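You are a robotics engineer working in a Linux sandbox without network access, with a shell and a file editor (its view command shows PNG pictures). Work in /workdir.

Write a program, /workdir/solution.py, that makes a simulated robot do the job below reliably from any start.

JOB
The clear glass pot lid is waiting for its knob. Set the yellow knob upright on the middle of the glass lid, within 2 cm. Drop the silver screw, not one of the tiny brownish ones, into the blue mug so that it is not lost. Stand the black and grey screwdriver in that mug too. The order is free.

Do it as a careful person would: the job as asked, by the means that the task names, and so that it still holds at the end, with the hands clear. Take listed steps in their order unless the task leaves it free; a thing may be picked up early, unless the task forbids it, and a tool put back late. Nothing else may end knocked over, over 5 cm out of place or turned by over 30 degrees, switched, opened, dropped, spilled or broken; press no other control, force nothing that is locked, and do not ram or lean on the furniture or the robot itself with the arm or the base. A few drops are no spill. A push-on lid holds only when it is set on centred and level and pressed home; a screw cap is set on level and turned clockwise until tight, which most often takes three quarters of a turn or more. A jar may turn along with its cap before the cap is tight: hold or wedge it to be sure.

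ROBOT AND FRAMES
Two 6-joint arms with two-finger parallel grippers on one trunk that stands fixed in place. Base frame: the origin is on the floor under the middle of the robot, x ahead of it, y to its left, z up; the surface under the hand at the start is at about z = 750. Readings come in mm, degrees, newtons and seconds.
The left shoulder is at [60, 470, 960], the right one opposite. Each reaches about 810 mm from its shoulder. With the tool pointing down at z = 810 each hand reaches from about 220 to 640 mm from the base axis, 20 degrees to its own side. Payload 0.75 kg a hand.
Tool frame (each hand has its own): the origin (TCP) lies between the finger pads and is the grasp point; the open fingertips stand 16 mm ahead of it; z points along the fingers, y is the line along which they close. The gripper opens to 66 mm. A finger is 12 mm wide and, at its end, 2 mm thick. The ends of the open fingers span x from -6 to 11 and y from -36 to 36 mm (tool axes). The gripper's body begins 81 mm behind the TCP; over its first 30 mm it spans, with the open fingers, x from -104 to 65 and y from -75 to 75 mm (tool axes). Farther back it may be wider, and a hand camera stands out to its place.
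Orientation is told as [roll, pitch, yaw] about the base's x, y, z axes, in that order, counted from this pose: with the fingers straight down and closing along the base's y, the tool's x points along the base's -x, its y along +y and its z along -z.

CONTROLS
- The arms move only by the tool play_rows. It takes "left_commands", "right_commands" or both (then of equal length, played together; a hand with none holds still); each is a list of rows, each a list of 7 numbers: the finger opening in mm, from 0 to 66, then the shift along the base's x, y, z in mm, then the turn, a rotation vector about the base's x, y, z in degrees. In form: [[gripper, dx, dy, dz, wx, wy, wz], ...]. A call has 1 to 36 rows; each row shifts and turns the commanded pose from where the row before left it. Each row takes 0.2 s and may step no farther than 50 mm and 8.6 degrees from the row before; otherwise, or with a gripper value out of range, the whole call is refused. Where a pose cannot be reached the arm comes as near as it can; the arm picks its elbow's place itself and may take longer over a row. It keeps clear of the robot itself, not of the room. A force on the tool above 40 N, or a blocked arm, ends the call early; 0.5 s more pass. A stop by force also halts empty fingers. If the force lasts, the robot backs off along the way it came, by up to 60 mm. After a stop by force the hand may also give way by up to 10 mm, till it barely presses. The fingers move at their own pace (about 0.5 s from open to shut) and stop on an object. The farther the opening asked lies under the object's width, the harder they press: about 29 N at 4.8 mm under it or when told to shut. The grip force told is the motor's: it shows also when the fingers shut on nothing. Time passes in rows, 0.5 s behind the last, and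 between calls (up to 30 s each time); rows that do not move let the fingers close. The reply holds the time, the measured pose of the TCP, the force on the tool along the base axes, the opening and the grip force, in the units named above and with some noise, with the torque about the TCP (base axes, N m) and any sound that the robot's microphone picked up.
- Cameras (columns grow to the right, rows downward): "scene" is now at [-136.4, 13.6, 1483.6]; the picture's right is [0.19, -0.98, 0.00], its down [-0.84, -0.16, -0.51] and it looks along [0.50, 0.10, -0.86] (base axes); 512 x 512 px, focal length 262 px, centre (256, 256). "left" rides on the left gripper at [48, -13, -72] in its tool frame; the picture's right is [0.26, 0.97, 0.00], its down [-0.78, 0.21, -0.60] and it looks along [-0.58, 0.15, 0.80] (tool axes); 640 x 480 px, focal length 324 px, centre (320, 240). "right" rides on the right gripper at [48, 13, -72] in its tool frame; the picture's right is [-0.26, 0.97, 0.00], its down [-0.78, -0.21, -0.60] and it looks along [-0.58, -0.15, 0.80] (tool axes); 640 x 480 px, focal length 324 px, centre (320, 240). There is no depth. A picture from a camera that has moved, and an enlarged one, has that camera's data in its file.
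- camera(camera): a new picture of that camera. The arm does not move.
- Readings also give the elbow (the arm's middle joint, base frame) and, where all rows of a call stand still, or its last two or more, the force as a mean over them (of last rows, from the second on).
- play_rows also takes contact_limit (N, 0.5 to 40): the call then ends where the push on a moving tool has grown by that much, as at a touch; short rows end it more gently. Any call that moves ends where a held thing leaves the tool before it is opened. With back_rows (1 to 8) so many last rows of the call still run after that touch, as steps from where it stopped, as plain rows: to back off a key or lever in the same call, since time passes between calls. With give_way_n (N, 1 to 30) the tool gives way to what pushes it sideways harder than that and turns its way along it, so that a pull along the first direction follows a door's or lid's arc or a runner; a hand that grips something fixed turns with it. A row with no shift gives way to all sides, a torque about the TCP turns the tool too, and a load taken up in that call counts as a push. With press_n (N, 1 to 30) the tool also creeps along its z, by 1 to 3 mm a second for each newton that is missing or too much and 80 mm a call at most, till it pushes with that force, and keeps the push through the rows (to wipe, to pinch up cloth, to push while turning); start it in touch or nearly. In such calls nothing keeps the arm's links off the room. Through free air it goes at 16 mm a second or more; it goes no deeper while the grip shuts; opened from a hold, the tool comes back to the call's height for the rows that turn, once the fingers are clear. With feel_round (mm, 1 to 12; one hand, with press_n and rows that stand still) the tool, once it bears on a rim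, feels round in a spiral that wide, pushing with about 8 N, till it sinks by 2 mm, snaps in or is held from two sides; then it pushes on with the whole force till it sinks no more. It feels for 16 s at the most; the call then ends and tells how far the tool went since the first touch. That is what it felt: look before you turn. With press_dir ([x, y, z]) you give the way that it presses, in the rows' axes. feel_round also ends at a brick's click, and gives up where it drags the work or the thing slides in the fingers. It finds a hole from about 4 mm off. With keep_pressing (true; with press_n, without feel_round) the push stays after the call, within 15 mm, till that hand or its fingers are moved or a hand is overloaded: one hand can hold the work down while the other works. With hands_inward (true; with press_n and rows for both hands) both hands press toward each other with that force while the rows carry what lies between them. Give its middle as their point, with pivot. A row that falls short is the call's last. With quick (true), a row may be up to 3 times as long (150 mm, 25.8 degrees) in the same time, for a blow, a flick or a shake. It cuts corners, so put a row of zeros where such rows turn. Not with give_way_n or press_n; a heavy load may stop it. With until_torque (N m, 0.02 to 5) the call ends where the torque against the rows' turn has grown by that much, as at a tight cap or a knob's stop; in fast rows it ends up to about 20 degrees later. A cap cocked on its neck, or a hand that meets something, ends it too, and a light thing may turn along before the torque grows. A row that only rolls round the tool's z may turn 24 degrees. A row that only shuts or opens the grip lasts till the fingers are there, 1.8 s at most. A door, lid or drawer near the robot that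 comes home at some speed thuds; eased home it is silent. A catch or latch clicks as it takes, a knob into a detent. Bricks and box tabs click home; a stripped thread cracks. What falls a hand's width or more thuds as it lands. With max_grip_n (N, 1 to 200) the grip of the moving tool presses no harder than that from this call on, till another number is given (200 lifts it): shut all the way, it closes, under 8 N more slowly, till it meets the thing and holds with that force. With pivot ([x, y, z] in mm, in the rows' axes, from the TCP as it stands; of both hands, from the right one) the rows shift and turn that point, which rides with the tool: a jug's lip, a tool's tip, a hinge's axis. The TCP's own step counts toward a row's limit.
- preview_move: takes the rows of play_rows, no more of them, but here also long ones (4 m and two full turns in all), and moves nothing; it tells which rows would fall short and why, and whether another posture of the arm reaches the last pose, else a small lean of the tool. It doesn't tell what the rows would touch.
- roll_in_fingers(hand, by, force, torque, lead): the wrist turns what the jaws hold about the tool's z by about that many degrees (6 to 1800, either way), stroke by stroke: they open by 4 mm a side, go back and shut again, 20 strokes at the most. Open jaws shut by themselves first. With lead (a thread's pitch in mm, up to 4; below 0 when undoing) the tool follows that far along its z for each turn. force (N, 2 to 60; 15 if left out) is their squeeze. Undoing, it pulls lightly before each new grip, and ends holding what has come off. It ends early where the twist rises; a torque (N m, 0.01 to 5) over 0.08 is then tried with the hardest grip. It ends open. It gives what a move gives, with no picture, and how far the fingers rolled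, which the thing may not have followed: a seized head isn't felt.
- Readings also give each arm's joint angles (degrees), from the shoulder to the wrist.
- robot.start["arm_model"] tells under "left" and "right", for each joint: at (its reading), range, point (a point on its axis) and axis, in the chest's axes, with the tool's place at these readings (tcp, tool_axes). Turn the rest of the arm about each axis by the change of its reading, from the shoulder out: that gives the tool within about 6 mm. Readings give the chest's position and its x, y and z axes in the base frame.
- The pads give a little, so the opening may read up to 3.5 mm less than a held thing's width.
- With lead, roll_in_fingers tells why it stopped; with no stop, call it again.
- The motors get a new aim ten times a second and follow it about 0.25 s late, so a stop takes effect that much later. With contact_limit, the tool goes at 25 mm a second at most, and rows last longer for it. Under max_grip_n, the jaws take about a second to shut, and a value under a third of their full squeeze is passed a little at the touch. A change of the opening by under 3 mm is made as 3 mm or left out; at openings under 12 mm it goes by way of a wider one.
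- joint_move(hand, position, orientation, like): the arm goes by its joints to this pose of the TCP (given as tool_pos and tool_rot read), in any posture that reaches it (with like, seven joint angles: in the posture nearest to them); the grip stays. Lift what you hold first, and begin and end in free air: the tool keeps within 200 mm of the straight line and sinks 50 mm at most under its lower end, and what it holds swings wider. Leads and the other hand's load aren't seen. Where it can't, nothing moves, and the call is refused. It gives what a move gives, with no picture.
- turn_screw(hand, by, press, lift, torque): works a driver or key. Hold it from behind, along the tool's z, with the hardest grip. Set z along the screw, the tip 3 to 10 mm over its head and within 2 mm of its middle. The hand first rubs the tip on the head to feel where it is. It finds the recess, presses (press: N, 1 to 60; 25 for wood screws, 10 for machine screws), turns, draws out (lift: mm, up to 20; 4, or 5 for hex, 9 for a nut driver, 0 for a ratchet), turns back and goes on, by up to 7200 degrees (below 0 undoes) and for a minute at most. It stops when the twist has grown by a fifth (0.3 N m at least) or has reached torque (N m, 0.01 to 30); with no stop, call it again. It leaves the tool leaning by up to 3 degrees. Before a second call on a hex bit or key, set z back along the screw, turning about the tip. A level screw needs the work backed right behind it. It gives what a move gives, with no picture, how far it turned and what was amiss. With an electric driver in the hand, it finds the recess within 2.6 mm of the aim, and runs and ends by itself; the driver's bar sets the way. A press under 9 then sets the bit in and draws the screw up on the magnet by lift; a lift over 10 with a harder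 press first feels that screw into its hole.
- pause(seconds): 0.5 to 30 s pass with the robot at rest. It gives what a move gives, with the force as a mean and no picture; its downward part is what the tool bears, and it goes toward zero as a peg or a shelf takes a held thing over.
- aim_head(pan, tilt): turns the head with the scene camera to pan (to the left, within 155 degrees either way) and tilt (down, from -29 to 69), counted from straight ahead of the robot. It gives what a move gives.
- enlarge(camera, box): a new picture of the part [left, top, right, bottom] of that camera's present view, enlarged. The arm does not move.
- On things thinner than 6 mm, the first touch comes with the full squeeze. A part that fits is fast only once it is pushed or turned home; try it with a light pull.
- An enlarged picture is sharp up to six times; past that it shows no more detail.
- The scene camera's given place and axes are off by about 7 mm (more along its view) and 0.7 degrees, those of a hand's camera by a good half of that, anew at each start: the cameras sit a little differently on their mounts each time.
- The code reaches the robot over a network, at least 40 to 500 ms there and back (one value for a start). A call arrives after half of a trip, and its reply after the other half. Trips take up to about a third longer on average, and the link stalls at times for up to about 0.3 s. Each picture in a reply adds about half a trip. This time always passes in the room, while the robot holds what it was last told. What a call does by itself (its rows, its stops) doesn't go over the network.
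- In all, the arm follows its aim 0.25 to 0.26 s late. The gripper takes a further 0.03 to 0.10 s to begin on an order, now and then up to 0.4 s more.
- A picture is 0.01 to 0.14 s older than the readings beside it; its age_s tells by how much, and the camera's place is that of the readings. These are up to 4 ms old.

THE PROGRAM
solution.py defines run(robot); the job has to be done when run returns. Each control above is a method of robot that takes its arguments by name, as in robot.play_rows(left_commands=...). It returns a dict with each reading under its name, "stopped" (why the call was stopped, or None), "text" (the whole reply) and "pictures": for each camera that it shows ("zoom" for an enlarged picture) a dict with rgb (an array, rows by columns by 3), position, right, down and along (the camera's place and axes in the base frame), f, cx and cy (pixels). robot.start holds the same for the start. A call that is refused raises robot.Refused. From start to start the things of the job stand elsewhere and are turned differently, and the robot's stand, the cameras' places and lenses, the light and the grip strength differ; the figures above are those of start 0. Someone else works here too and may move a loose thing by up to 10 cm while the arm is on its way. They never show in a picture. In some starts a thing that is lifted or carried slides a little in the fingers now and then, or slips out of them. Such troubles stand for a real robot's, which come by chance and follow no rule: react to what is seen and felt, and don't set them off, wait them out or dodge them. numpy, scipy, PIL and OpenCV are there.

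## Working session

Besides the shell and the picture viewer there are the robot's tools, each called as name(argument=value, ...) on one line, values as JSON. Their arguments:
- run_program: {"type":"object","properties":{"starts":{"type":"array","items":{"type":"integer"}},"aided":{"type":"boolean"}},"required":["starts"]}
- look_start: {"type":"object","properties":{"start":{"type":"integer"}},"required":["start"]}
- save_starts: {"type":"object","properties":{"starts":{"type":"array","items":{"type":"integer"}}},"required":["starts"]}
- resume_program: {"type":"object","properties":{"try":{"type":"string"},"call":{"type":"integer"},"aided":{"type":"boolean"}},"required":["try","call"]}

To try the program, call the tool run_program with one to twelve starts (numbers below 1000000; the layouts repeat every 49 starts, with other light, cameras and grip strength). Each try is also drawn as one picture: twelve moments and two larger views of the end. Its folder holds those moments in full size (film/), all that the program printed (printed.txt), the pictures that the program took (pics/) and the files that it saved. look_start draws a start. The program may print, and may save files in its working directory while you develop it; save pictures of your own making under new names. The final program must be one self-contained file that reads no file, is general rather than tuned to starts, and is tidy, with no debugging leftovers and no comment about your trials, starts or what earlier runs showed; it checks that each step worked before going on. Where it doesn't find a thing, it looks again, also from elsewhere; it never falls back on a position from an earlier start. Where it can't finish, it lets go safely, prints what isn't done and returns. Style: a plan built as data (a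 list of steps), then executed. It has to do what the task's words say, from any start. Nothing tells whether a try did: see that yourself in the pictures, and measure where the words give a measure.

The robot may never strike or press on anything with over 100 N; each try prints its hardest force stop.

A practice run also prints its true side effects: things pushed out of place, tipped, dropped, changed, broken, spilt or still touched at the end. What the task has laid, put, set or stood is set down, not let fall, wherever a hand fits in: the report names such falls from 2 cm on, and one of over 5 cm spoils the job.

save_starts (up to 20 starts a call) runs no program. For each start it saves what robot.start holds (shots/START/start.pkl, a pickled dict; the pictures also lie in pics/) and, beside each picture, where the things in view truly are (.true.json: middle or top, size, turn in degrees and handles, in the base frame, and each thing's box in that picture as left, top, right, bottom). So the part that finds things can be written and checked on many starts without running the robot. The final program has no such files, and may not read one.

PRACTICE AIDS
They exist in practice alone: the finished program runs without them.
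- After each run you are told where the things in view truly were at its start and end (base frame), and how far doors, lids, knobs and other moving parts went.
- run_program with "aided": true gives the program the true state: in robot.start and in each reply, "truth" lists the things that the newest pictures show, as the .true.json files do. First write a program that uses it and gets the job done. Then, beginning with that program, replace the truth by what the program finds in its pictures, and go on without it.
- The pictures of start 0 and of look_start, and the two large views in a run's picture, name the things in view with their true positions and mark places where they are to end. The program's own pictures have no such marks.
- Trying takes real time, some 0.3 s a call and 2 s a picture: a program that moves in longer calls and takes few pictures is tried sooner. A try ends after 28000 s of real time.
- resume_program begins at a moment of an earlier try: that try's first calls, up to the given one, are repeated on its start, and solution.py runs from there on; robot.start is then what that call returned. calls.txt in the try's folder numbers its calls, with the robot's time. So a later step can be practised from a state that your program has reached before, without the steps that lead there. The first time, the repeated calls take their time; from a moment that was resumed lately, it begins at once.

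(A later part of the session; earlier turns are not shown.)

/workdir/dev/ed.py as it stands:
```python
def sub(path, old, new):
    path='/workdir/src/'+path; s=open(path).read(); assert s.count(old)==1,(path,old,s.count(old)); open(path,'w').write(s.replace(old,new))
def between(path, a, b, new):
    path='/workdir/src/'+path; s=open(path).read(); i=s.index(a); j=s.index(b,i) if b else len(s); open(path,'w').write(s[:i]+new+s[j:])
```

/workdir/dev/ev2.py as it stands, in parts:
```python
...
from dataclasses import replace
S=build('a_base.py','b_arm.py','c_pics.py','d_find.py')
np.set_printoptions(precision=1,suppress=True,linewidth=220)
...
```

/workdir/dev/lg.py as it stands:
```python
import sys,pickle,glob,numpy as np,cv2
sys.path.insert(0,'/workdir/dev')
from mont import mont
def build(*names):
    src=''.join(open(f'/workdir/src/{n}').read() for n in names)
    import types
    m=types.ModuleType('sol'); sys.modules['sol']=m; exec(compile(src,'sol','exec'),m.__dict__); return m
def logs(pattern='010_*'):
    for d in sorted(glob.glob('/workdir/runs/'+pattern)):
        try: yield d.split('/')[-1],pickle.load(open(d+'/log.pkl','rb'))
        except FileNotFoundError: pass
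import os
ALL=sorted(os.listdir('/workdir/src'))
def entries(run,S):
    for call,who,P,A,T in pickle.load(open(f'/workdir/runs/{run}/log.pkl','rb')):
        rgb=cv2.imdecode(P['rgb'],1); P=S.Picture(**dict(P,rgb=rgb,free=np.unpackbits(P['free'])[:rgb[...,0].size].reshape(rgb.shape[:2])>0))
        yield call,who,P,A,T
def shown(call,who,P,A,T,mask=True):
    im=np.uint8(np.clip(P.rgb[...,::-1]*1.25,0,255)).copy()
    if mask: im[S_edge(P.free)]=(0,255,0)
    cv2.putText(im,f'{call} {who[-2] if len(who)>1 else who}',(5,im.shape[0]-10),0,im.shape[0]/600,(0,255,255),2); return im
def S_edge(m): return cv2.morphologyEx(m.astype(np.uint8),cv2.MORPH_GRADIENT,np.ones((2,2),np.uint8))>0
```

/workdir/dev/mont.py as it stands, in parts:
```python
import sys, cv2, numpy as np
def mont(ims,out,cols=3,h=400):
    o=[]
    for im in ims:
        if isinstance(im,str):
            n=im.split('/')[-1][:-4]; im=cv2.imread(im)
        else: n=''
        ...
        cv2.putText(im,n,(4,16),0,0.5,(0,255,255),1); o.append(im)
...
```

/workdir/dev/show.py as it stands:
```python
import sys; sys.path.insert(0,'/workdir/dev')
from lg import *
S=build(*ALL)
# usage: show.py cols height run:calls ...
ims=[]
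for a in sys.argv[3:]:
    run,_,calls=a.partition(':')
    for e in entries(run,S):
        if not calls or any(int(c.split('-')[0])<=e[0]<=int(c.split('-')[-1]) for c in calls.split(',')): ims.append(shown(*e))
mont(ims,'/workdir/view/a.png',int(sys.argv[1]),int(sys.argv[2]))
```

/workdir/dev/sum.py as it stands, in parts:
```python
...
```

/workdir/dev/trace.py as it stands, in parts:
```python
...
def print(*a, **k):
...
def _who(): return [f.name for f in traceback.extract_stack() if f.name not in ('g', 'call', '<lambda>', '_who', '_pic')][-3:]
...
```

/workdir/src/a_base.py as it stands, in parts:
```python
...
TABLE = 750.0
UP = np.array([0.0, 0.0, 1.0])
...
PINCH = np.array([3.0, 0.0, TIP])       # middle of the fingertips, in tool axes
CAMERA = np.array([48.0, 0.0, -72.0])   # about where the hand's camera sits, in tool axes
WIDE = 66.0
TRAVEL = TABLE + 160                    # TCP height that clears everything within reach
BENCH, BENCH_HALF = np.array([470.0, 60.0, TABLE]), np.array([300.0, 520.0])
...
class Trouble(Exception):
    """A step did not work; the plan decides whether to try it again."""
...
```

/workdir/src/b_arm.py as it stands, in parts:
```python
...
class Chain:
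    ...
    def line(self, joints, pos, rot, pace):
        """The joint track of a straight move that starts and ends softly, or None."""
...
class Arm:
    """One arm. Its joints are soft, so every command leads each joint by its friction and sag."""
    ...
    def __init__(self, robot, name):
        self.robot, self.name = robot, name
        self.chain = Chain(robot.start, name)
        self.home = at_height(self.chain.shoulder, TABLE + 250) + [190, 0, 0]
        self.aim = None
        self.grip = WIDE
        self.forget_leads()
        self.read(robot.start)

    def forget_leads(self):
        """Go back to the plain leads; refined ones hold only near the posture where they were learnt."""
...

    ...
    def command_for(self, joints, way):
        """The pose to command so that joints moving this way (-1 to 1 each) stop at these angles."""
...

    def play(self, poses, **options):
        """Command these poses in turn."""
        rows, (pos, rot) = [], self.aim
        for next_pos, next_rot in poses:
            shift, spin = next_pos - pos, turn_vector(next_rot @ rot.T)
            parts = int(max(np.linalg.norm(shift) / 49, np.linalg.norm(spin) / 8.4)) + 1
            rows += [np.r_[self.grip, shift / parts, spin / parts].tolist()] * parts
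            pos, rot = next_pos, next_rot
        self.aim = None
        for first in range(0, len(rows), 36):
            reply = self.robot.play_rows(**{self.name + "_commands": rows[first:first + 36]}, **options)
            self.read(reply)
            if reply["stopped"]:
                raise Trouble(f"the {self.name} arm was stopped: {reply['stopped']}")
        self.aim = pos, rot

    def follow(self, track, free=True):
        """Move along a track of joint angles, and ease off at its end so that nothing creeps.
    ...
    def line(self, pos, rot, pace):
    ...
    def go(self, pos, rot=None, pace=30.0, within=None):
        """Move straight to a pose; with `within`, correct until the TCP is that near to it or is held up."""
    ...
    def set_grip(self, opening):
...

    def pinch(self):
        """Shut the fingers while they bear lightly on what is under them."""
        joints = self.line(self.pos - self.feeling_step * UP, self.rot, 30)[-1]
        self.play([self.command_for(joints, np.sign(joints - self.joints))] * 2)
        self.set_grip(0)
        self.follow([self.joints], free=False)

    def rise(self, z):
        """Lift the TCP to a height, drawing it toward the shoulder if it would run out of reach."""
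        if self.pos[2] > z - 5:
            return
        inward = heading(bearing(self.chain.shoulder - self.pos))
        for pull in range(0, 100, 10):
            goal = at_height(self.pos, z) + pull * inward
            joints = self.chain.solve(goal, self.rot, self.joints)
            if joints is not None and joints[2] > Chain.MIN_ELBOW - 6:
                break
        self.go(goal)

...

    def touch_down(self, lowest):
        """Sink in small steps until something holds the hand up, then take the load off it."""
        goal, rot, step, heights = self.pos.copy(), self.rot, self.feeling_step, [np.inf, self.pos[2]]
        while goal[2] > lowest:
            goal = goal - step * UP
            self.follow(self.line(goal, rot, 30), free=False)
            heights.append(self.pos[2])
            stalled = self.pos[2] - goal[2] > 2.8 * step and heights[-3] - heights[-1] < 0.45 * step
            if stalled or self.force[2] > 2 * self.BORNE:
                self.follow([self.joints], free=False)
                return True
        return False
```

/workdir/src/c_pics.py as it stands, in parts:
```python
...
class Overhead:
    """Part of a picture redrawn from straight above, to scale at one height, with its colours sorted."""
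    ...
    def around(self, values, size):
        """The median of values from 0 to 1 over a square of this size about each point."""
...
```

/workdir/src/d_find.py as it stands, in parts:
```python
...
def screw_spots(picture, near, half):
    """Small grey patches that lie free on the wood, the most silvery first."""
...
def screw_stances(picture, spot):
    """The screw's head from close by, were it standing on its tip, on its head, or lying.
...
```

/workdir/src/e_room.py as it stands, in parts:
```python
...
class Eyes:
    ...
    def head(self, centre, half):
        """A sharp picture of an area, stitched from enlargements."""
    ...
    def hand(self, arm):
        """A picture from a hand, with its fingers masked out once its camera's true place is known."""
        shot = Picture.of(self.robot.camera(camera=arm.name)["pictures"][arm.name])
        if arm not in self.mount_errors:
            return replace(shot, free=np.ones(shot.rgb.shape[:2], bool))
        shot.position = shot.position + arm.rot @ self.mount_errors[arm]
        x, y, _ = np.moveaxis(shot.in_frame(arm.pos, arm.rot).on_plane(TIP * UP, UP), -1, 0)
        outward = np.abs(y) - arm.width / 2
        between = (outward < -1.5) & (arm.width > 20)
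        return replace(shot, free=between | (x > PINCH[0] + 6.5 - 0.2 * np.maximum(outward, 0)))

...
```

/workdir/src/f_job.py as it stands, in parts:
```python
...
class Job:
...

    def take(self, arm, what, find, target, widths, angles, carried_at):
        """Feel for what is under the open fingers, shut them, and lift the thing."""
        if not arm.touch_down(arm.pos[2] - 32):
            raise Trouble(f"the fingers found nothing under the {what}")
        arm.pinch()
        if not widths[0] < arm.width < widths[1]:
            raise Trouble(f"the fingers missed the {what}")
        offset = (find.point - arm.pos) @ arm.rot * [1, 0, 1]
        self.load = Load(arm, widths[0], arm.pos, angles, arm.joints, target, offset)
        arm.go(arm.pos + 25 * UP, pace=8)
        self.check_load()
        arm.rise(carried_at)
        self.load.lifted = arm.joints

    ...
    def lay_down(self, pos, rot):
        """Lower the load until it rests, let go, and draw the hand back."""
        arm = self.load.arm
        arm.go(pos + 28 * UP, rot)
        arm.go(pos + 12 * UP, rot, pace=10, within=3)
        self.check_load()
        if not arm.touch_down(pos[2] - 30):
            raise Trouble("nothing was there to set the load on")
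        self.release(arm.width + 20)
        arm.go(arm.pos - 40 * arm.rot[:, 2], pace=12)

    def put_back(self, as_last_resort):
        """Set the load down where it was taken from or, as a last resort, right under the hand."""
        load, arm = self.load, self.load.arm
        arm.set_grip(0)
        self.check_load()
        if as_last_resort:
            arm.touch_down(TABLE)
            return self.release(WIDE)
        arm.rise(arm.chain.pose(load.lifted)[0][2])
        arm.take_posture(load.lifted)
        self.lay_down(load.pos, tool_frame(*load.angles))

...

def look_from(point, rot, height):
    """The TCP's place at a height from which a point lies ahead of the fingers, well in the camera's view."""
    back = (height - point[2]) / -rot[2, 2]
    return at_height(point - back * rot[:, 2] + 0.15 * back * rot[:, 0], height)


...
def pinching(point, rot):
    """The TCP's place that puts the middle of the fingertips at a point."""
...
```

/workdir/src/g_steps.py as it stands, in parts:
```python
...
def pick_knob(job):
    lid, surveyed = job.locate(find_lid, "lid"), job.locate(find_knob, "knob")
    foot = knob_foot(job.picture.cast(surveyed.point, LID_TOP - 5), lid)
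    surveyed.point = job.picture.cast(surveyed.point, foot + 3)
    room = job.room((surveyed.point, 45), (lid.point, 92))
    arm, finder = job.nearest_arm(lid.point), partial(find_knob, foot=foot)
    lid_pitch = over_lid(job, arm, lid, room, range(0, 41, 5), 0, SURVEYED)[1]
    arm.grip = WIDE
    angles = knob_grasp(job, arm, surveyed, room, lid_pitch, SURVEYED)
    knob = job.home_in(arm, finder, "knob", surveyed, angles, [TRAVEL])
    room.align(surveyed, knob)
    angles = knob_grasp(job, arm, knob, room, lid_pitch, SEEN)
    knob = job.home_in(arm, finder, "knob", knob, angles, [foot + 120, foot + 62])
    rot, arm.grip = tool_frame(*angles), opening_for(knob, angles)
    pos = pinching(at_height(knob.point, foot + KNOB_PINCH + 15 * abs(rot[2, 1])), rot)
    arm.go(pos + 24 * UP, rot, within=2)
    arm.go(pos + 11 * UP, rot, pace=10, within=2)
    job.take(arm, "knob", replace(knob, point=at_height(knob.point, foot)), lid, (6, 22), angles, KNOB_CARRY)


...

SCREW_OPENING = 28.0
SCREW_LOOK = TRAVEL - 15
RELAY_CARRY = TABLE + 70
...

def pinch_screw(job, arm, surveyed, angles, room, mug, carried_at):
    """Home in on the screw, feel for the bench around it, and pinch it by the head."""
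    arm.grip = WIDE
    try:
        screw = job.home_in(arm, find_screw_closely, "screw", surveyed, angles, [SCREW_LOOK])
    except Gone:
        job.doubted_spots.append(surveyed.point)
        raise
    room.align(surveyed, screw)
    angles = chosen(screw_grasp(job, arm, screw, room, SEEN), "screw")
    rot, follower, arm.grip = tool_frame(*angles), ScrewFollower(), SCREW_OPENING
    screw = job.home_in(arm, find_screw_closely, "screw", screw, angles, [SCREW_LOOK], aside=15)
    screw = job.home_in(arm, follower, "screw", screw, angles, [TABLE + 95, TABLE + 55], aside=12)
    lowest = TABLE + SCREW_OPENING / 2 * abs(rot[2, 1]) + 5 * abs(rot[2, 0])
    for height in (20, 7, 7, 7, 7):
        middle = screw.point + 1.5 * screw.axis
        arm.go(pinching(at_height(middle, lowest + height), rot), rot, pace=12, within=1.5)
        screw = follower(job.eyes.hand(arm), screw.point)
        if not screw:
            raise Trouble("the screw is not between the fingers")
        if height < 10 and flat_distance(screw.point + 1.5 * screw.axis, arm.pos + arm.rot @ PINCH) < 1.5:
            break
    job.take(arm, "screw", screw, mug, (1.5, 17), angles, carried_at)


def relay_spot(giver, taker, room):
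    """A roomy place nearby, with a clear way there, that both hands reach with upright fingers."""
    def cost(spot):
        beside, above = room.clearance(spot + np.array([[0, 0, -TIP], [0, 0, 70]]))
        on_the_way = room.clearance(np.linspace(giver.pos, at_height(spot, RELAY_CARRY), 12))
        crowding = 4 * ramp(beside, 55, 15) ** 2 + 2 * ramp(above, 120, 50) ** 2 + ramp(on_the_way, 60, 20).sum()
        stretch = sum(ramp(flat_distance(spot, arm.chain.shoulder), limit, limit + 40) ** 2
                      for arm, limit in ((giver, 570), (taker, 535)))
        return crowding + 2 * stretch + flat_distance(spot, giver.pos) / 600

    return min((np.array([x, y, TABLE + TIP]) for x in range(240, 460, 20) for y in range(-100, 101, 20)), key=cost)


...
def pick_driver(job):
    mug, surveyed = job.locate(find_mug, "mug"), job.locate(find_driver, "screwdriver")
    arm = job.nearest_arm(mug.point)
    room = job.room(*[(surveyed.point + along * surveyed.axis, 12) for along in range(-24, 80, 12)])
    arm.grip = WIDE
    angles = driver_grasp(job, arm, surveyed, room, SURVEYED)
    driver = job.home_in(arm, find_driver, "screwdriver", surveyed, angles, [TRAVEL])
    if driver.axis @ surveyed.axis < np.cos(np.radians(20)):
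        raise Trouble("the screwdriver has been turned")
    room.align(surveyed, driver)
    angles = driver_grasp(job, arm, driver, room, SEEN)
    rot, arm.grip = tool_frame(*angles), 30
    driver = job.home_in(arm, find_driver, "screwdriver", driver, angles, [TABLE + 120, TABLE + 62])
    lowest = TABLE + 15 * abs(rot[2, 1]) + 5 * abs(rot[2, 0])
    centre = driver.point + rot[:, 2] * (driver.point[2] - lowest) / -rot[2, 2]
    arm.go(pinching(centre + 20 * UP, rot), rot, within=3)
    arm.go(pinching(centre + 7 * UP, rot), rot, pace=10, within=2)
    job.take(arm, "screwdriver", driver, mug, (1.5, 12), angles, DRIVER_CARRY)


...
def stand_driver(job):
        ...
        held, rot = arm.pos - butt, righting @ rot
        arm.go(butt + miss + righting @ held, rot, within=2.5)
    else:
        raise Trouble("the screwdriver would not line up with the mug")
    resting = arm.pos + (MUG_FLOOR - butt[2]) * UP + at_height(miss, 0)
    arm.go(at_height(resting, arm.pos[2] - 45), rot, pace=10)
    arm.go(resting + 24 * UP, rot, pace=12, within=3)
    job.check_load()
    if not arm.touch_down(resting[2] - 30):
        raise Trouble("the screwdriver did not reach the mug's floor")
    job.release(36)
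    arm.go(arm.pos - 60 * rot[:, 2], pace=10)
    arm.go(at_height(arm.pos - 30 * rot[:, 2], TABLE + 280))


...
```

```bash
cd /workdir && grep -n -A75 "find_screw " runs/022_start26/trace.txt | head -75 | cut -c1-190
```

```text
32:   [82] find_screw [496.8  29.2 757. ] ax [0. 0. 1.] s70.31 v1.00
33-   choose left 5.8 [-45  24   0]
34-   choose right 39.8 [ 75  24 -14]
35-   [86] find_screw_closely [512.4  20.8 763.3] ax [-0. -0. -1.] s0.58 v1.00
36-   choose left 5.8 [-45  24   0]
37-   [89] find_screw_closely [507.9  21.4 763.3] ax [-0. -0. -1.] s0.70 v1.00
38-   [91] follow [507.4  25.4 763.3] ax [-0. -0. -1.] s0.73 [0.73, 0.33, 0.51]
39-   [93] follow [507.9  28.2 763.3] ax [-0. -0. -1.] s0.59 [1.32, 0.59, 1.01]
40-   [96] follow [508.4  29.4 763.3] ax [-0. -0. -1.] s0.69 [2.01, 0.86, 1.54]
41-   [99] follow [510.4  29.2 763.3] ax [-0. -0. -1.] s0.57 [2.57, 1.08, 2.01]
42-   [101] follow [509.7  29.4 763.3] ax [-0. -0. -1.] s0.67 [3.24, 1.3, 2.5]
43-   [105] touch True [509.5  28.4 775.7] z/lag/F 776.0/3/2 775.7/5/3 775.4/7/4 775.7/0/2
44-      [107] true silver screw [447.0, 36.0, 753.0] yaw -37.0 tilt 79
45-   [107] grip left 0 -> 0.0 at [507.2  24.2 774.5]
46-Setback: the fingers missed the screw.
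47-   [109] grip left 14 -> 13.9 at [509.3  24.3 775.7]
48-   [117] find_mug [ 475. -178.  845.] ax [0. 0. 1.] s0.92 v1.00
49-   choose left None
50-   choose right 2.0 [30 14  0]
51:   [118] find_screw [436.   26.9 757. ] ax [0. 0. 1.] s73.08 v1.00
52-   choose left 3.4 [ 0  8 -7]
53-   choose right 10.2 [30 24  7]
54-   [122] find_screw_closely [455.7  44.5 753.8] ax [-0.9 -0.3 -0.2] s0.67 v1.00
55-   choose right 15.4 [20. 24.  7.]
56-   [125] find_screw_closely [453.1  45.2 753.8] ax [-0.9 -0.3 -0.2] s0.75 v1.00
57-   [127] follow [452.6  44.2 753.8] ax [-0.9 -0.3 -0.2] s0.80 [0.58, 0.31, 0.8]
58-   [129] follow [453.6  43.7 753.8] ax [-0.9 -0.3 -0.2] s0.74 [1.16, 0.66, 1.54]
59-   [133] follow [453.1  43.5 753.8] ax [-0.9 -0.3 -0.2] s0.66 [1.75, 0.98, 2.2]
60-   [135] follow [454.1  42.7 753.8] ax [-0.9 -0.3 -0.2] s0.57 [2.26, 1.25, 2.77]
61-   [141] touch True [450.7  41.9 772.2] z/lag/F 775.2/1/1 775.0/1/1 771.8/-0/1 771.6/2/3 771.7/4/1 771.7/7/4 772.2/0/-1
62-      [143] true silver screw [95.0, -69.0, 143.0] yaw 34.0 tilt 79
63-   [143] grip right 0 -> 0.0 at [451.7  41.6 770.4]
64-Setback: the fingers missed the screw.
65-   [145] grip right 14 -> 13.9 at [450.7  43.  771.3]
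66-      [146] MISS right [ 1.1 -1.4 -8.7] at [ 443.5   36.4 1008.7] lead [ 0.1  1.4  0.4 -0.  -0.2  0.3] [-0.1 -0.9 -0.2 -0.2 -0.3 -0.1]
67-   [153] find_mug [ 475. -178.  845.] ax [0. 0. 1.] s0.92 v1.00
68-   choose left None
69-   choose right 2.0 [30 14  0]
70:   [154] find_screw None
71-   [156] find_screw_closely None
72-   [158] find_screw_closely None
73-   [160] find_screw_closely None
74-   [162] find_screw_closely None
75-   [164] find_screw_closely None
76-   [166] find_screw_closely None
77-   [168] find_screw_closely None
78-   [170] find_screw_closely None
79-   [172] find_screw_closely None
80-   [174] find_screw_closely None
81-   [178] find_screw_closely None
82-   [180] find_screw_closely None
83-   [182] find_screw_closely None
84-   [184] find_screw_closely None
85-   [186] find_screw_closely None
86-   [188] find_screw_closely None
87-   [190] find_screw_closely None
88-   [192] find_screw_closely None
89-   [194] find_screw_closely None
90-   [196] find_screw_closely None
91-Setback: the silver screw is nowhere to be seen.
92-   [204] find_mug [ 475. -178.  845.] ax [0. 0. 1.] s0.92 v1.00
93-   choose left None
94-   choose right 2.0 [30 14  0]
95:   [205] find_screw None
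96-   [207] find_screw_closely None
97-   [209] find_screw_closely None
98-   [211] find_screw_closely None
99-   [213] find_screw_closely None
100-   [215] find_screw_closely None
101-   [217] find_screw_closely None
102-   [219] find_screw_closely None
103-   [221] find_screw_closely None
104-   [223] find_screw_closely None
105-   [225] find_screw_closely None
106-   [229] find_screw_closely None
```

```bash
cd /workdir && python3 dev/show.py 3 400 022_start26:82,96-101,133-135; grep -h -B8 -A3 "grip \w* 0 -> [0-9]\.[0-9] " runs/02[12]*/trace.txt runs/018*/trace.txt | grep "choose\|grip \w* 0 \|touch" | cut -c1-80 | head -5
```

```text
   choose left 1.1 [342.   0.   0.]
   [188] touch True [354.5 181.3 765.4] z/lag/F 770.9/1/-2 769.1/2/0 766.4/1/-3 
   [190] grip left 0 -> 6.4 at [354.9 182.  765.3]
   choose left 0.0 [-60   0   0]
   choose right 0.7 [110.   0.   0.]
```

View /workdir/view/a.png

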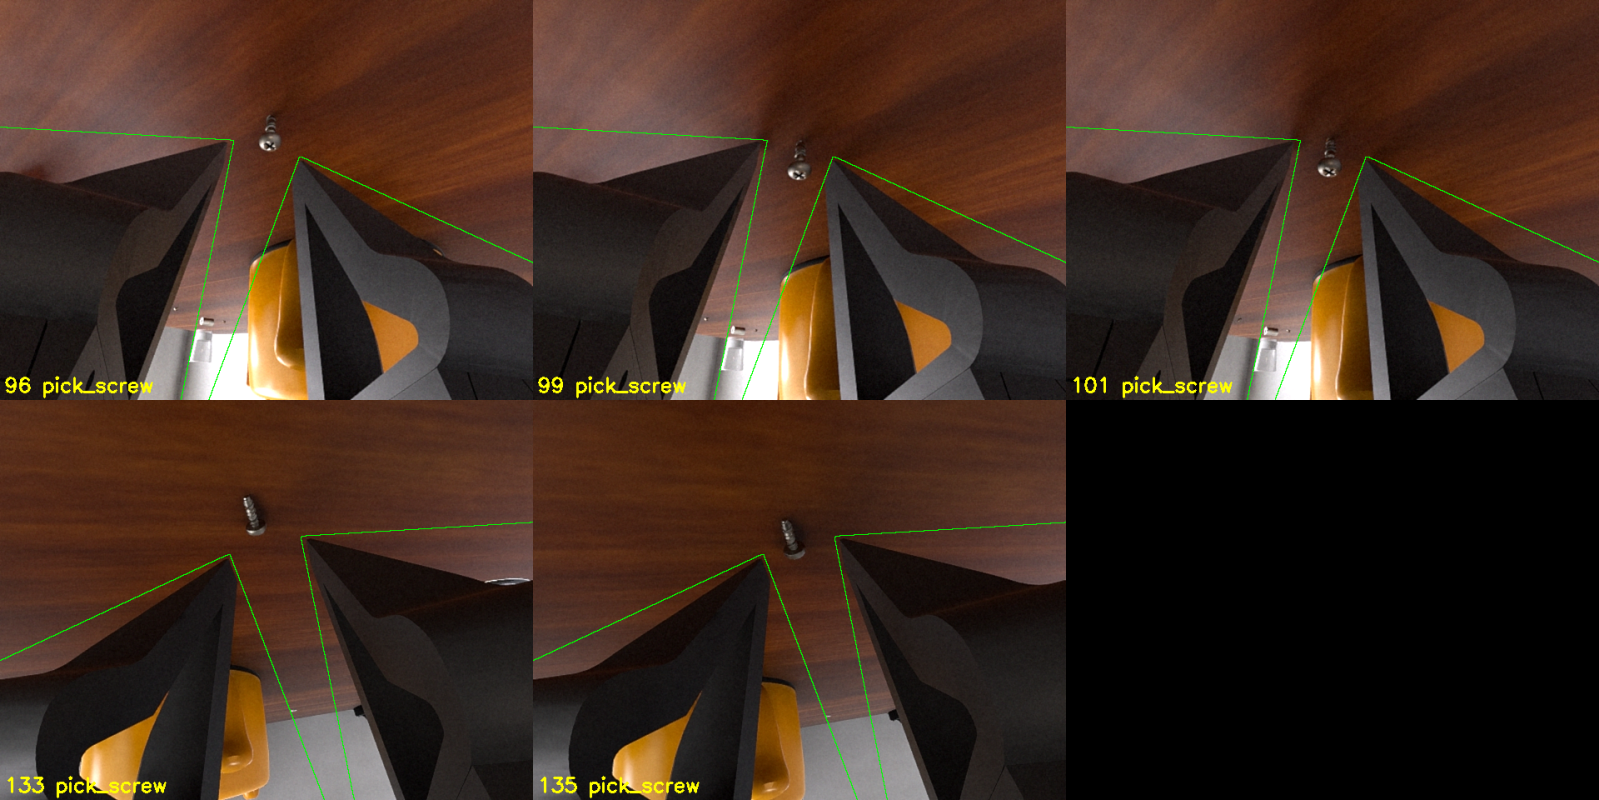

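```bash
cd /workdir && python3 - <<'E'
import sys; sys.path.insert(0,'dev')
from ed import *
sub('b_arm.py','''        self.grip = WIDE
        self.forget_leads()''','''        self.grip, self.squeeze = WIDE, FULL_SQUEEZE
        self.forget_leads()''')
sub('a_base.py','WIDE = 66.0\n','WIDE, FULL_SQUEEZE = 66.0, 200.0\n')
sub('b_arm.py','def play(self, poses, **options):','def play(self, poses):')
sub('b_arm.py','''rows[first:first + 36]}, **options)''','''rows[first:first + 36]},
                                         max_grip_n=self.squeeze if self.grip == 0 else FULL_SQUEEZE)''')
between('b_arm.py','    def pinch(self','    def rise','''    def pinch(self, squeeze):
        """Shut the fingers with this force while they bear lightly on what is under them."""
        joints = self.line(self.pos - self.feeling_step / 2 * UP, self.rot, 30)[-1]
        way = np.sign(joints - self.joints) * (np.abs(joints - self.joints) > 0.04)
        self.play([self.command_for(joints, way)] * 2)
        self.squeeze = squeeze
        self.set_grip(0)
        self.follow([self.joints], free=False)

''')
between('b_arm.py','    def touch_down',None,'''    def touch_down(self, depth):
        """Sink in small steps until something holds the hand up, then take the load off it."""
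        start, rot, step, heights = self.pos, self.rot, self.feeling_step, [np.inf, self.pos[2]]
        for sunk in np.arange(step, depth, step):
            self.follow(self.line(start - sunk * UP, rot, 30), free=False)
            heights.append(self.pos[2])
            stalled = self.pos[2] - (start[2] - sunk) > 2.8 * step and heights[-3] - heights[-1] < 0.45 * step
            if stalled or self.force[2] > 2 * self.BORNE:
                return self.follow([self.joints], free=False)
        raise Trouble(f"the {self.name} hand felt nothing under it")
''')
sub('f_job.py','''    def take(self, arm, what, find, target, widths, angles, carried_at):
        """Feel for what is under the open fingers, shut them, and lift the thing."""
        if not arm.touch_down(arm.pos[2] - 32):
            raise Trouble(f"the fingers found nothing under the {what}")
        arm.pinch()
''','''    def take(self, arm, what, find, target, widths, angles, carried_at, squeeze=FULL_SQUEEZE):
        """Shut the fingers on a thing, make sure that it is between them, and lift it."""
        arm.pinch(squeeze)
''')
sub('f_job.py','''        if not arm.touch_down(pos[2] - 30):
            raise Trouble("nothing was there to set the load on")
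''','''        arm.touch_down(45)
''')
sub('f_job.py','arm.touch_down(TABLE)','arm.touch_down(arm.pos[2] - TABLE + 20)')
sub('f_job.py','''    back = (height - point[2]) / -rot[2, 2]
    return at_height(point - back * rot[:, 2] + 0.15 * back * rot[:, 0], height)
''','''    behind = along_fingers(point, rot, height)
    return at_height(behind + 0.15 * np.linalg.norm(behind - point) * rot[:, 0], height)
''')
sub('f_job.py','''def look_from(''','''def along_fingers(point, rot, height):
    """Slide a point the way that the fingers run, to a height."""
    return point + rot[:, 2] * (height - point[2]) / rot[2, 2]


def standing_height(rot, opening):
    """The TCP's height at which the lowest corner of the open fingertips stands on the bench."""
    return TABLE + opening / 2 * abs(rot[2, 1]) + 5 * abs(rot[2, 0]) - (rot @ PINCH)[2]


def look_from(''')
sub('g_steps.py','''    job.take(arm, "knob",''','''    arm.touch_down(36)
    job.take(arm, "knob",''')
sub('g_steps.py','''    lowest = TABLE + 15 * abs(rot[2, 1]) + 5 * abs(rot[2, 0])
    centre = driver.point + rot[:, 2] * (driver.point[2] - lowest) / -rot[2, 2]
    arm.go(pinching(centre + 20 * UP, rot), rot, within=3)
    arm.go(pinching(centre + 7 * UP, rot), rot, pace=10, within=2)
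''','''    pos = along_fingers(driver.point - PINCH[0] * rot[:, 0], rot, standing_height(rot, arm.grip))
    arm.go(pos + 22 * UP, rot, within=3)
    arm.go(pos + 9 * UP, rot, pace=10, within=2)
    arm.touch_down(36)
''')
sub('g_steps.py','''    if not arm.touch_down(resting[2] - 30):
        raise Trouble("the screwdriver did not reach the mug's floor")
''','''    arm.touch_down(56)
''')
between('g_steps.py','    lowest = TABLE + SCREW_OPENING','def relay_spot','''    screw = straddle_screw(job, arm, screw, follower, rot)
    job.take(arm, "screw", screw, mug, (1.5, 17), angles, carried_at, squeeze=SCREW_SQUEEZE)


''')
sub('g_steps.py','''def pinch_screw(''','''def straddle_screw(job, arm, screw, follower, rot):
    """Stand the fingertips on the bench, close on either side of the screw's head.

    Each touch tells how high the bench lies by the arm's readings, and so what the picture means."""
    def astride(screw, rot, height):
        seat = PINCH[0] - 4 * rot[2, 0] * (abs(screw.axis[2]) < 0.7)
        return along_fingers(screw.point + 0.6 * screw.axis - seat * rot[:, 0], rot, height)

    def look(bench_error):
        picture = job.eyes.hand(arm)
        seen = follower(replace(picture, position=picture.position - bench_error * UP), screw.point)
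        if not seen:
            raise Trouble("the screw is not between the fingers")
        return seen

    arm.go(astride(screw, rot, standing_height(rot, arm.grip)) + 22 * UP, rot, pace=12, within=2)
    screw = look(0)
    goal, hover = astride(screw, rot, standing_height(rot, arm.grip)), 10
    for opening, tolerance in zip([SCREW_OPENING] + 5 * [SCREW_STRADDLE], [0, 1.5, 1.8, 2.1, 2.4, 2.8]):
        arm.go(goal + hover * UP, rot, pace=10, within=1.5)
        if opening != arm.grip:
            arm.set_grip(opening)
        arm.touch_down(36)
        bench_error = arm.pos[2] - standing_height(arm.rot, arm.width)
        screw = look(bench_error)
        miss = at_height(astride(screw, arm.rot, arm.pos[2] - bench_error) - arm.pos, 0)
        if np.linalg.norm(miss) < tolerance:
            return replace(screw, point=screw.point + bench_error * UP)
        goal, hover = at_height(goal, arm.pos[2]) + miss, 6
        arm.go(arm.pos + hover * UP, rot, pace=10)
    raise Trouble("the fingers would not settle around the screw")


def pinch_screw(''')
sub('g_steps.py','SCREW_OPENING = 28.0\n','SCREW_OPENING, SCREW_STRADDLE = 28.0, 19.0\nSCREW_SQUEEZE = 7.5         # a hard pinch that is a little off can flick the screw away\n')
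sub('e_room.py','(arm.width > 20)','(arm.width > 16)')
E
cat >> dev/trace.py <<'E'
_pinch = Arm.pinch
def _p(self, squeeze):
    p0 = self.pos; _pinch(self, squeeze); print('   pinch shift (tool axes)', (self.pos - p0) @ self.rot, 'width', self.width)
Arm.pinch = _p
_ah = at_height
def at_height(p, z):
    r = _ah(p, z)
    if z == 0 and _who()[-2] == 'straddle_screw': print('   straddle miss', r)
    return r
E
sed -i "s/if z == 0 and _who()\[-2\] ==/if isinstance(z, int) and z == 0 and _who()[-2] ==/" dev/trace.py
./mk.sh dev/trace.py
```

```text
1434 solution.py
```

run_program(starts=[26,32,29], aided=true)

```text
start 26: the program ran to its end; ended at 303 s after 237 calls; force stops 0; side effects: none; picture: runs/023_start26/film.png
truly, at the start (base frame, mm): lid knob middle [466.0, 413.0, 762.0], turned 77.0 degrees; glass lid middle [580.0, 229.0, 761.0], turned 1.0 degrees; silver screw middle [504.0, 39.0, 757.0], turned -74.0 degrees; mug middle [484.0, -190.0, 797.0], turned -91.0 degrees; cross-head screwdriver middle [400.0, -102.0, 762.0], turned 0.0 degrees
truly, at the end (base frame, mm): lid knob middle [580.0, 227.0, 783.0], turned 147.0 degrees; glass lid middle [580.0, 229.0, 761.0], turned 1.0 degrees; silver screw middle [479.0, -172.0, 760.0], turned 93.0 degrees; mug middle [484.0, -190.0, 797.0], turned -91.0 degrees; cross-head screwdriver middle [499.0, -148.0, 868.0], turned -22.0 degrees; power bank middle [566.0, 579.0, 762.0], turned -85.0 degrees
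truly, parts that move: power bank button slides from 0 (shut) to 1 (open) mm: -0 at the start, -0 to -0 on the way, -0 at the end; pot switch turns from -12 (shut) to 12 (open) degrees: -12 at the start, -12 to -12 on the way, -12 at the end; cook lever slides from 0 (shut) to 12 (open) mm: -0 at the start, -0 to -0 on the way, -0 at the end; lid latch turns from 0 (shut) to 60 (open) degrees: -0 at the start, -0 to -0 on the way, -0 at the end
Setback: the screw is not where it was.

start 32: the program ran to its end; ended at 611 s after 356 calls; force stops 1, the hardest at 40 N; side effects: none; picture: runs/023_start32/film.png
truly, at the start (base frame, mm): lid knob middle [337.0, 410.0, 762.0], turned 45.0 degrees; glass lid middle [450.0, 230.0, 761.0], turned 112.0 degrees; mug middle [592.0, -198.0, 797.0], turned -26.0 degrees; cross-head screwdriver middle [400.0, -102.0, 762.0], turned 0.0 degrees; round base cover middle [691.0, -8.0, 848.0], turned -90.0 degrees; electric pot middle [660.0, -9.0, 802.0], turned -90.0 degrees
truly, at the end (base frame, mm): lid knob middle [444.0, 230.0, 783.0], turned 142.0 degrees; glass lid middle [450.0, 230.0, 761.0], turned 112.0 degrees; silver screw middle [597.0, -175.0, 760.0], turned 170.0 degrees; mug middle [592.0, -198.0, 797.0], turned -26.0 degrees; cross-head screwdriver middle [581.0, -188.0, 869.0], turned -11.0 degrees; power bank middle [566.0, 580.0, 762.0], turned -85.0 degrees
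truly, parts that move: power bank button slides from 0 (shut) to 1 (open) mm: -0 at the start, -0 to -0 on the way, -0 at the end; pen button slides from 0 (shut) to 5 (open) mm: -0 at the start, -0 to -0 on the way, -0 at the end; pot switch turns from -12 (shut) to 12 (open) degrees: -12 at the start, -12 to -12 on the way, -12 at the end; lid latch turns from 0 (shut) to 60 (open) degrees: -0 at the start, -0 to -0 on the way, -0 at the end; cook lever slides from 0 (shut) to 12 (open) mm: -0 at the start, -0 to -0 on the way, -0 at the end; rice cooker lid turns from 0 (shut) to 93 (open) degrees: -0 at the start, -0 to -0 on the way, -0 at the end
Setback: the knob is not where it was.
Setback: the left arm was stopped: stopped in row 1 (left hand): the force on the tool passed its limit at 40 N (the readings are from after the stop); the commanded pose is now the measured one.
Setback: the screw is not where it was.

start 29: the program ran to its end; ended at 454 s after 357 calls; force stops 0; side effects: none; picture: runs/023_start29/film.png
truly, at the start (base frame, mm): lid knob middle [474.0, 378.0, 762.0], turned -55.0 degrees; glass lid middle [622.0, 163.0, 761.0], turned 23.0 degrees; silver screw middle [497.0, 74.0, 757.0], turned 60.0 degrees; mug middle [571.0, -238.0, 797.0], turned -85.0 degrees; cross-head screwdriver middle [400.0, -152.0, 762.0], turned 0.0 degrees
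truly, at the end (base frame, mm): lid knob middle [630.0, 155.0, 784.0], turned -26.0 degrees; glass lid middle [622.0, 163.0, 761.0], turned 23.0 degrees; silver screw middle [593.0, -212.0, 760.0], turned 103.0 degrees; mug middle [571.0, -238.0, 797.0], turned -85.0 degrees; cross-head screwdriver middle [569.0, -225.0, 869.0], turned -58.0 degrees; power bank middle [566.0, 529.0, 762.0], turned -85.0 degrees
truly, parts that move: power bank button slides from 0 (shut) to 1 (open) mm: -0 at the start, -0 to -0 on the way, -0 at the end; pen button slides from 0 (shut) to 5 (open) mm: -0 at the start, -0 to -0 on the way, -0 at the end; pot switch turns from -12 (shut) to 12 (open) degrees: -12 at the start, -12 to -12 on the way, -12 at the end; rice cooker lid turns from 0 (shut) to 93 (open) degrees: -0 at the start, -0 to -0 on the way, -0 at the end; cook lever slides from 0 (shut) to 12 (open) mm: -0 at the start, -0 to -0 on the way, -0 at the end; lid latch turns from 0 (shut) to 60 (open) degrees: -0 at the start, -0 to -0 on the way, -0 at the end
Setback: the screw is not where it was.
```

```bash
cd /workdir && python3 dev/sum.py 023; for s in 26 32 29; do echo == $s; sed -n '/find_screw /,/speck/p' runs/023_start$s/trace.txt | grep "straddle\|pinch\|touch\|true silver\|Setback\|choose\|grip" | grep -v "None" | cut -c1-75 | head -60; done
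```

```text
start26 OK  knob 2 screw 19 driver 868.0 165 done 3 miss 0 speck ['0.249'] touch [774, 799, 770, 770, 770, 768, 907]
start29 OK  knob 11 screw 34 driver 869.0 180 done 3 miss 0 speck ['0.187'] touch [772, 801, 766, 766, 766, 764, 765, 765, 766, 765, 765, 765, 767, 904]
start32 OK  knob 6 screw 24 driver 869.0 180 done 3 miss 1 speck ['0.296'] touch [774, 774, 798, 770, 769, 771, 765, 765, 771, 903]
== 26
   choose left 5.8 [-45  24   0]
   choose right 39.8 [ 75  24 -14]
   choose left 5.8 [-45  24   0]
      [92] true silver screw [469.0, -25.0, 753.0] yaw 48.0 tilt 79
Setback: the screw is not where it was.
   choose right 2.0 [30 14  0]
   choose left 35.8 [-45  24   0]
   choose right 2.6 [30 16  0]
   choose right 7.1 [352.  24.   0.]
   straddle miss [-3.4 -0.7  0. ]
   [131] grip right 19 -> 19.1 at [468.3 -24.  776.1]
   straddle miss [ 0.3 -2.3  0. ]
   straddle miss [-1.  -0.7  0. ]
   [152] grip right 0 -> 7.0 at [472.4 -22.8 769.3]
   pinch shift (tool axes) [-0.7  1.   0.6] width 7.0
      [154] true silver screw [469.0, -24.0, 778.0] yaw 37.0 tilt 76
      [155] true silver screw [468.0, -26.0, 877.0] yaw 36.0 tilt 76
   choose right 2.0 [30 14  0]
      [157] true silver screw [468.0, -26.0, 892.0] yaw 37.0 tilt 76
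      [158] true silver screw [437.0, -200.0, 921.0] yaw 99.0 tilt 87
   choose right 2.0 [30 14  0]
      [161] true silver screw [465.0, -183.0, 877.0] yaw 101.0 tilt 87
      [163] true silver screw [476.0, -178.0, 863.0] yaw 101.0 tilt 87
      [164] true silver screw [487.0, -169.0, 808.0] yaw 100.0 tilt 87
      [165] true silver screw [481.0, -173.0, 760.0] yaw 93.0 tilt 79
   [165] grip right 16 -> 16.1 at [ 494.  -163.6  822.9]
== 32
   choose left 1.7 [-60   8   7]
Setback: the screw is not where it was.
   choose right 4.0 [30 20  0]
   choose left 1.2 [0 8 0]
   choose left 0.4 [15  0  0]
   straddle miss [-2.   1.6  0. ]
   [187] grip left 19 -> 18.8 at [504.4  96.5 775.4]
   straddle miss [0.4 0.7 0. ]
      [198] true silver screw [504.0, 91.0, 758.0] yaw -164.0 tilt 8
   [198] grip left 0 -> 5.3 at [506.3  93.2 769.2]
   pinch shift (tool axes) [ 0.3 -1.4  0.1] width 5.3
      [200] true silver screw [503.0, 92.0, 777.0] yaw -164.0 tilt 8
      [201] true silver screw [503.0, 92.0, 810.0] yaw -163.0 tilt 8
   choose left 0.0 [-60   0   0]
      [203] true silver screw [341.0, -18.0, 807.0] yaw 121.0 tilt 12
      [204] true silver screw [341.0, -19.0, 784.0] yaw 121.0 tilt 12
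      [205] true silver screw [340.0, -19.0, 766.0] yaw 121.0 tilt 12
      [208] true silver screw [340.0, -20.0, 760.0] yaw 121.0 tilt 11
      [214] true silver screw [352.0, -25.0, 753.0] yaw -117.0 tilt 79
   [214] grip left 25 -> 25.3 at [342.5 -21.9 771.9]
   choose right 4.0 [30 20  0]
   choose left 0.6 [-60   8   0]
   choose right 0.0 [60  0  0]
   choose right 0.5 [120.   0.   0.]
   straddle miss [-2.9 -1.4  0. ]
   [253] grip right 19 -> 19.0 at [349.5 -26.  770.3]
   straddle miss [0.8 0.4 0. ]
   [263] grip right 0 -> 6.7 at [351.4 -23.9 764.9]
   pinch shift (tool axes) [ 0.1 -0.5  0. ] width 6.7
      [265] true silver screw [351.0, -25.0, 777.0] yaw -110.0 tilt 78
      [266] true silver screw [350.0, -27.0, 883.0] yaw -110.0 tilt 78
   choose right 4.0 [30 20  0]
      [268] true silver screw [350.0, -28.0, 898.0] yaw -110.0 tilt 78
      [269] true silver screw [552.0, -198.0, 923.0] yaw 125.0 tilt 98
   choose right 2.0 [30 14  0]
      [272] true silver screw [568.0, -196.0, 881.0] yaw 134.0 tilt 93
      [274] true silver screw [578.0, -188.0, 864.0] yaw 134.0 tilt 93
      [275] true silver screw [592.0, -181.0, 811.0] yaw 133.0 tilt 93
      [276] true silver screw [595.0, -177.0, 760.0] yaw 171.0 tilt 79
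   [276] grip right 16 -> 16.0 at [ 586.5 -182.2  823.1]
== 29
   choose left 2.6 [-45  16   0]
   choose left 0.6 [-45   8   0]
      [90] true silver screw [478.0, 164.0, 753.0] yaw 2.0 tilt 79
Setback: the screw is not where it was.
      [95] true silver screw [477.0, 168.0, 753.0] yaw 2.0 tilt 79
   choose right 2.0 [30 14  0]
   choose left 0.0 [-30   0   0]
   choose left 0.5 [-100.    0.    0.]
   straddle miss [-0.9  0.2  0. ]
   [128] grip left 19 -> 18.8 at [477.  173.6 771.3]
   straddle miss [-1.7  0.5  0. ]
   straddle miss [-0.6  0.2  0. ]
   [148] grip left 0 -> 7.5 at [478.7 172.3 765.4]
   pinch shift (tool axes) [-0.3  0.5  0.1] width 7.5
      [150] true silver screw [477.0, 167.0, 779.0] yaw 10.0 tilt 78
      [151] true silver screw [476.0, 167.0, 810.0] yaw 9.0 tilt 79
   choose left 0.0 [-60   0   0]
      [153] true silver screw [341.0, -22.0, 811.0] yaw 52.0 tilt 75
      [154] true silver screw [342.0, -23.0, 785.0] yaw 53.0 tilt 74
      [155] true silver screw [342.0, -24.0, 770.0] yaw 53.0 tilt 75
      [158] true silver screw [341.0, -24.0, 763.0] yaw 53.0 tilt 75
      [160] true silver screw [342.0, -24.0, 758.0] yaw 53.0 tilt 75
   [168] grip left 28 -> 27.3 at [338.1 -25.6 764.4]
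   choose right 2.0 [30 14  0]
   choose left 0.6 [-60   8   0]
   choose right 0.0 [60  0  0]
   choose right 0.7 [130.   0.   0.]
   straddle miss [-1.9  0.8  0. ]
   [207] grip right 19 -> 19.1 at [337.9 -23.5 772.2]
   straddle miss [ 1.9 -0.6  0. ]
   straddle miss [-0.4 -1.7  0. ]
   straddle miss [-4.   0.7  0. ]
   straddle miss [2.7 0.2 0. ]
   straddle miss [-0.1 -0.5  0. ]
   [264] grip right 0 -> 7.0 at [338.9 -22.3 764.9]
   pinch shift (tool axes) [-0.5  0.3  0.5] width 7.0
      [266] true silver screw [345.0, -25.0, 779.0] yaw 51.0 tilt 78
      [267] true silver screw [345.0, -25.0, 883.0] yaw 51.0 tilt 78
   choose right 2.0 [30 14  0]
      [269] true silver screw [344.0, -25.0, 899.0] yaw 51.0 tilt 78
      [270] true silver screw [547.0, -236.0, 923.0] yaw -42.0 tilt 64
   choose right 2.0 [30 14  0]
      [273] true silver screw [548.0, -236.0, 877.0] yaw -43.0 tilt 64
      [275] true silver screw [561.0, -226.0, 866.0] yaw -43.0 tilt 64
      [276] true silver screw [573.0, -221.0, 809.0] yaw -43.0 tilt 64
      [277] true silver screw [593.0, -212.0, 760.0] yaw 103.0 tilt 79
   [277] grip right 16 -> 15.9 at [ 578.  -217.5  821.6]
```

```bash
cd /workdir && grep -B16 -A8 "stopped stopped" runs/023_start32/trace.txt | cut -c1-330; grep -B6 "Setback: the screw" runs/023_start32/trace.txt runs/022_start32/trace.txt -h| cut -c1-150;  grep -B6 "Setback: the knob" runs/022_start14/trace.txt -h| cut -c1-150
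```

```text
   choose left 0.4 [47.2  0.   0. ]
   [32] find_knob [332. 396. 753.] ax [-0.6 -0.8  0. ] s0.94 v1.00
   choose left 0.5 [51.4  0.   0. ]
   [35] find_knob [328. 401. 753.] ax [-0.6 -0.8  0. ] s0.93 v1.00
      [36] true lid knob [315.0, 349.0, 762.0] yaw 51.0 tilt 0
   [37] find_knob [319. 345. 753.] ax [-0.5 -0.8  0. ] s0.50 v0.51
Setback: the knob is not where it was.
   [45] find_lid [452.  247.5 752. ] ax [0. 0. 1.] s1.01 v1.00
   [45] find_knob [315. 366. 753.] ax [-0.6 -0.8  0. ] s0.85 v1.00
   choose left 0.0 [-30   0   0]
   choose left 1.4 [-127.5    0.     0. ]
   [49] find_knob [310. 332. 753.] ax [-0.6 -0.8  0. ] s0.96 v1.00
   choose left 0.8 [51.6  0.   0. ]
   [53] find_knob [303. 343. 753.] ax [-0.5 -0.8  0. ] s0.93 v1.00
   [55] find_knob [309. 349. 753.] ax [-0.5 -0.8  0. ] s0.93 v1.00
   [69] touch None [314.1 349.8 773.7] z/lag/F 774.6/-1/-4 774.0/-0/-2 774.0/1/-0 773.8/3/9 773.6/4/13 773.5/5/18 773.7/0/4
      [71] stopped stopped in row 1 (left hand): the force on the tool passed its limit at 40 N (th {'left_tool_pos': [316.1, 348.9, 774.9], 'left_force': [-2.2, 0.3, 1.0], 'left_joint angles': [25.4, 14.3, 0.0, 136.3, -0.2, 28.3, 77.1], 'right_tool_pos': [250.6, -470.1, 1001.1], 'right_force': [1.7, -0.5, -0.5], 'right_joint an
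Setback: the left arm was stopped: stopped in row 1 (left hand): the force on the tool passed its limit at 40 N (the readings are from after the stop); the commanded pose is now the measured one.
   [73] grip left 26 -> 25.8 at [316.1 348.9 775.2]
   [81] find_lid [452.  247.5 752. ] ax [0. 0. 1.] s1.01 v1.00
   [81] find_knob [319. 364. 753.] ax [-0.7 -0.7  0. ] s0.87 v1.00
   choose left 0.0 [-30   0   0]
   choose left 1.5 [-134.1    0.     0. ]
   [85] find_knob [314. 330. 753.] ax [-0.7 -0.7  0. ] s0.96 v1.00
   choose left 1.4 [-133.4    0.     0. ]
   choose left None
   choose right 4.0 [30 20  0]
   [136] find_screw [511.  109.4 757. ] ax [0. 0. 1.] s85.51 v1.00
   choose left 1.7 [-60   8   7]
   choose right None
   [139] find_screw_closely None
Setback: the screw is not where it was.
--
   choose left None
   choose right 4.0 [30 20  0]
   [98] find_screw [511.4 109.6 757. ] ax [0. 0. 1.] s83.63 v1.00
   choose left 1.7 [-60   8   7]
   choose right None
   [101] find_screw_closely None
Setback: the screw is not where it was.
--
   choose left None
   choose right 4.0 [30 20  0]
   [110] find_screw [ 654.1 -272.3  757. ] ax [0. 0. 1.] s31.50 v1.00
   choose left None
   choose right 146.8 [-60   8  14]
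   [113] find_screw_closely None
Setback: the screw is not where it was.
      [43] refused posture [ 33.6  17.5 139.    2.5  45.7 155.3]
      [44] refused posture [ 30.3  12.6 145.3   8.4  35.6 147.5]
   choose left 10.6 [140.5  20.   10. ]
   [48] find_knob [224. 363. 753.] ax [ 0.6 -0.8  0. ] s0.79 v1.00
      [49] true lid knob [229.0, 285.0, 762.0] yaw -41.0 tilt 0
   [50] find_knob [229. 291. 753.] ax [-0.8  0.6  0. ] s0.37 v0.59
Setback: the knob is not where it was.
```

```bash
cd /workdir && cat > /tmp/t1.py <<'E'
import sys; sys.path.insert(0,'/workdir/dev')
from lg import *
S=build(*ALL)
np.set_printoptions(precision=1,suppress=True)
ims=[]
for run,calls in (('023_start32',(139,)),('022_start32',(101,113))):
  for call,who,P,A,T in entries(run,S):
    if call in calls:
        c=np.array([511,109,757.]) if call!=113 else np.array([654,-272,757.])
        sp=S.screw_spots(P,c,80); print([(s.point,round(s.score)) for s in sp])
        for s in sp[:1]: print([round(f.score,2) for f in S.screw_stances(P,s.point)])
        v=S.Overhead(P,c,80,0.7)
        pal=1 - v.warmth / np.maximum(v.around(v.warmth, 30), 0.8 * v.wood)
        ims+=[shown(call,who,P,A,T),np.uint8(np.clip(v.rgb[...,::-1]*1.3,0,255)),np.uint8(np.dstack([np.clip(pal,0,1)*255*v.seen]*3))]
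mont(ims,'/workdir/view/a.png',3,330)
E
python3 /tmp/t1.py
```

```text
[(array([500. ,  86.9, 757. ]), 71)]
[0.5, 0.31, 0.35]
[(array([500.9,  86.4, 757. ]), 61)]
[0.49, 0.33, 0.29]
[]
```

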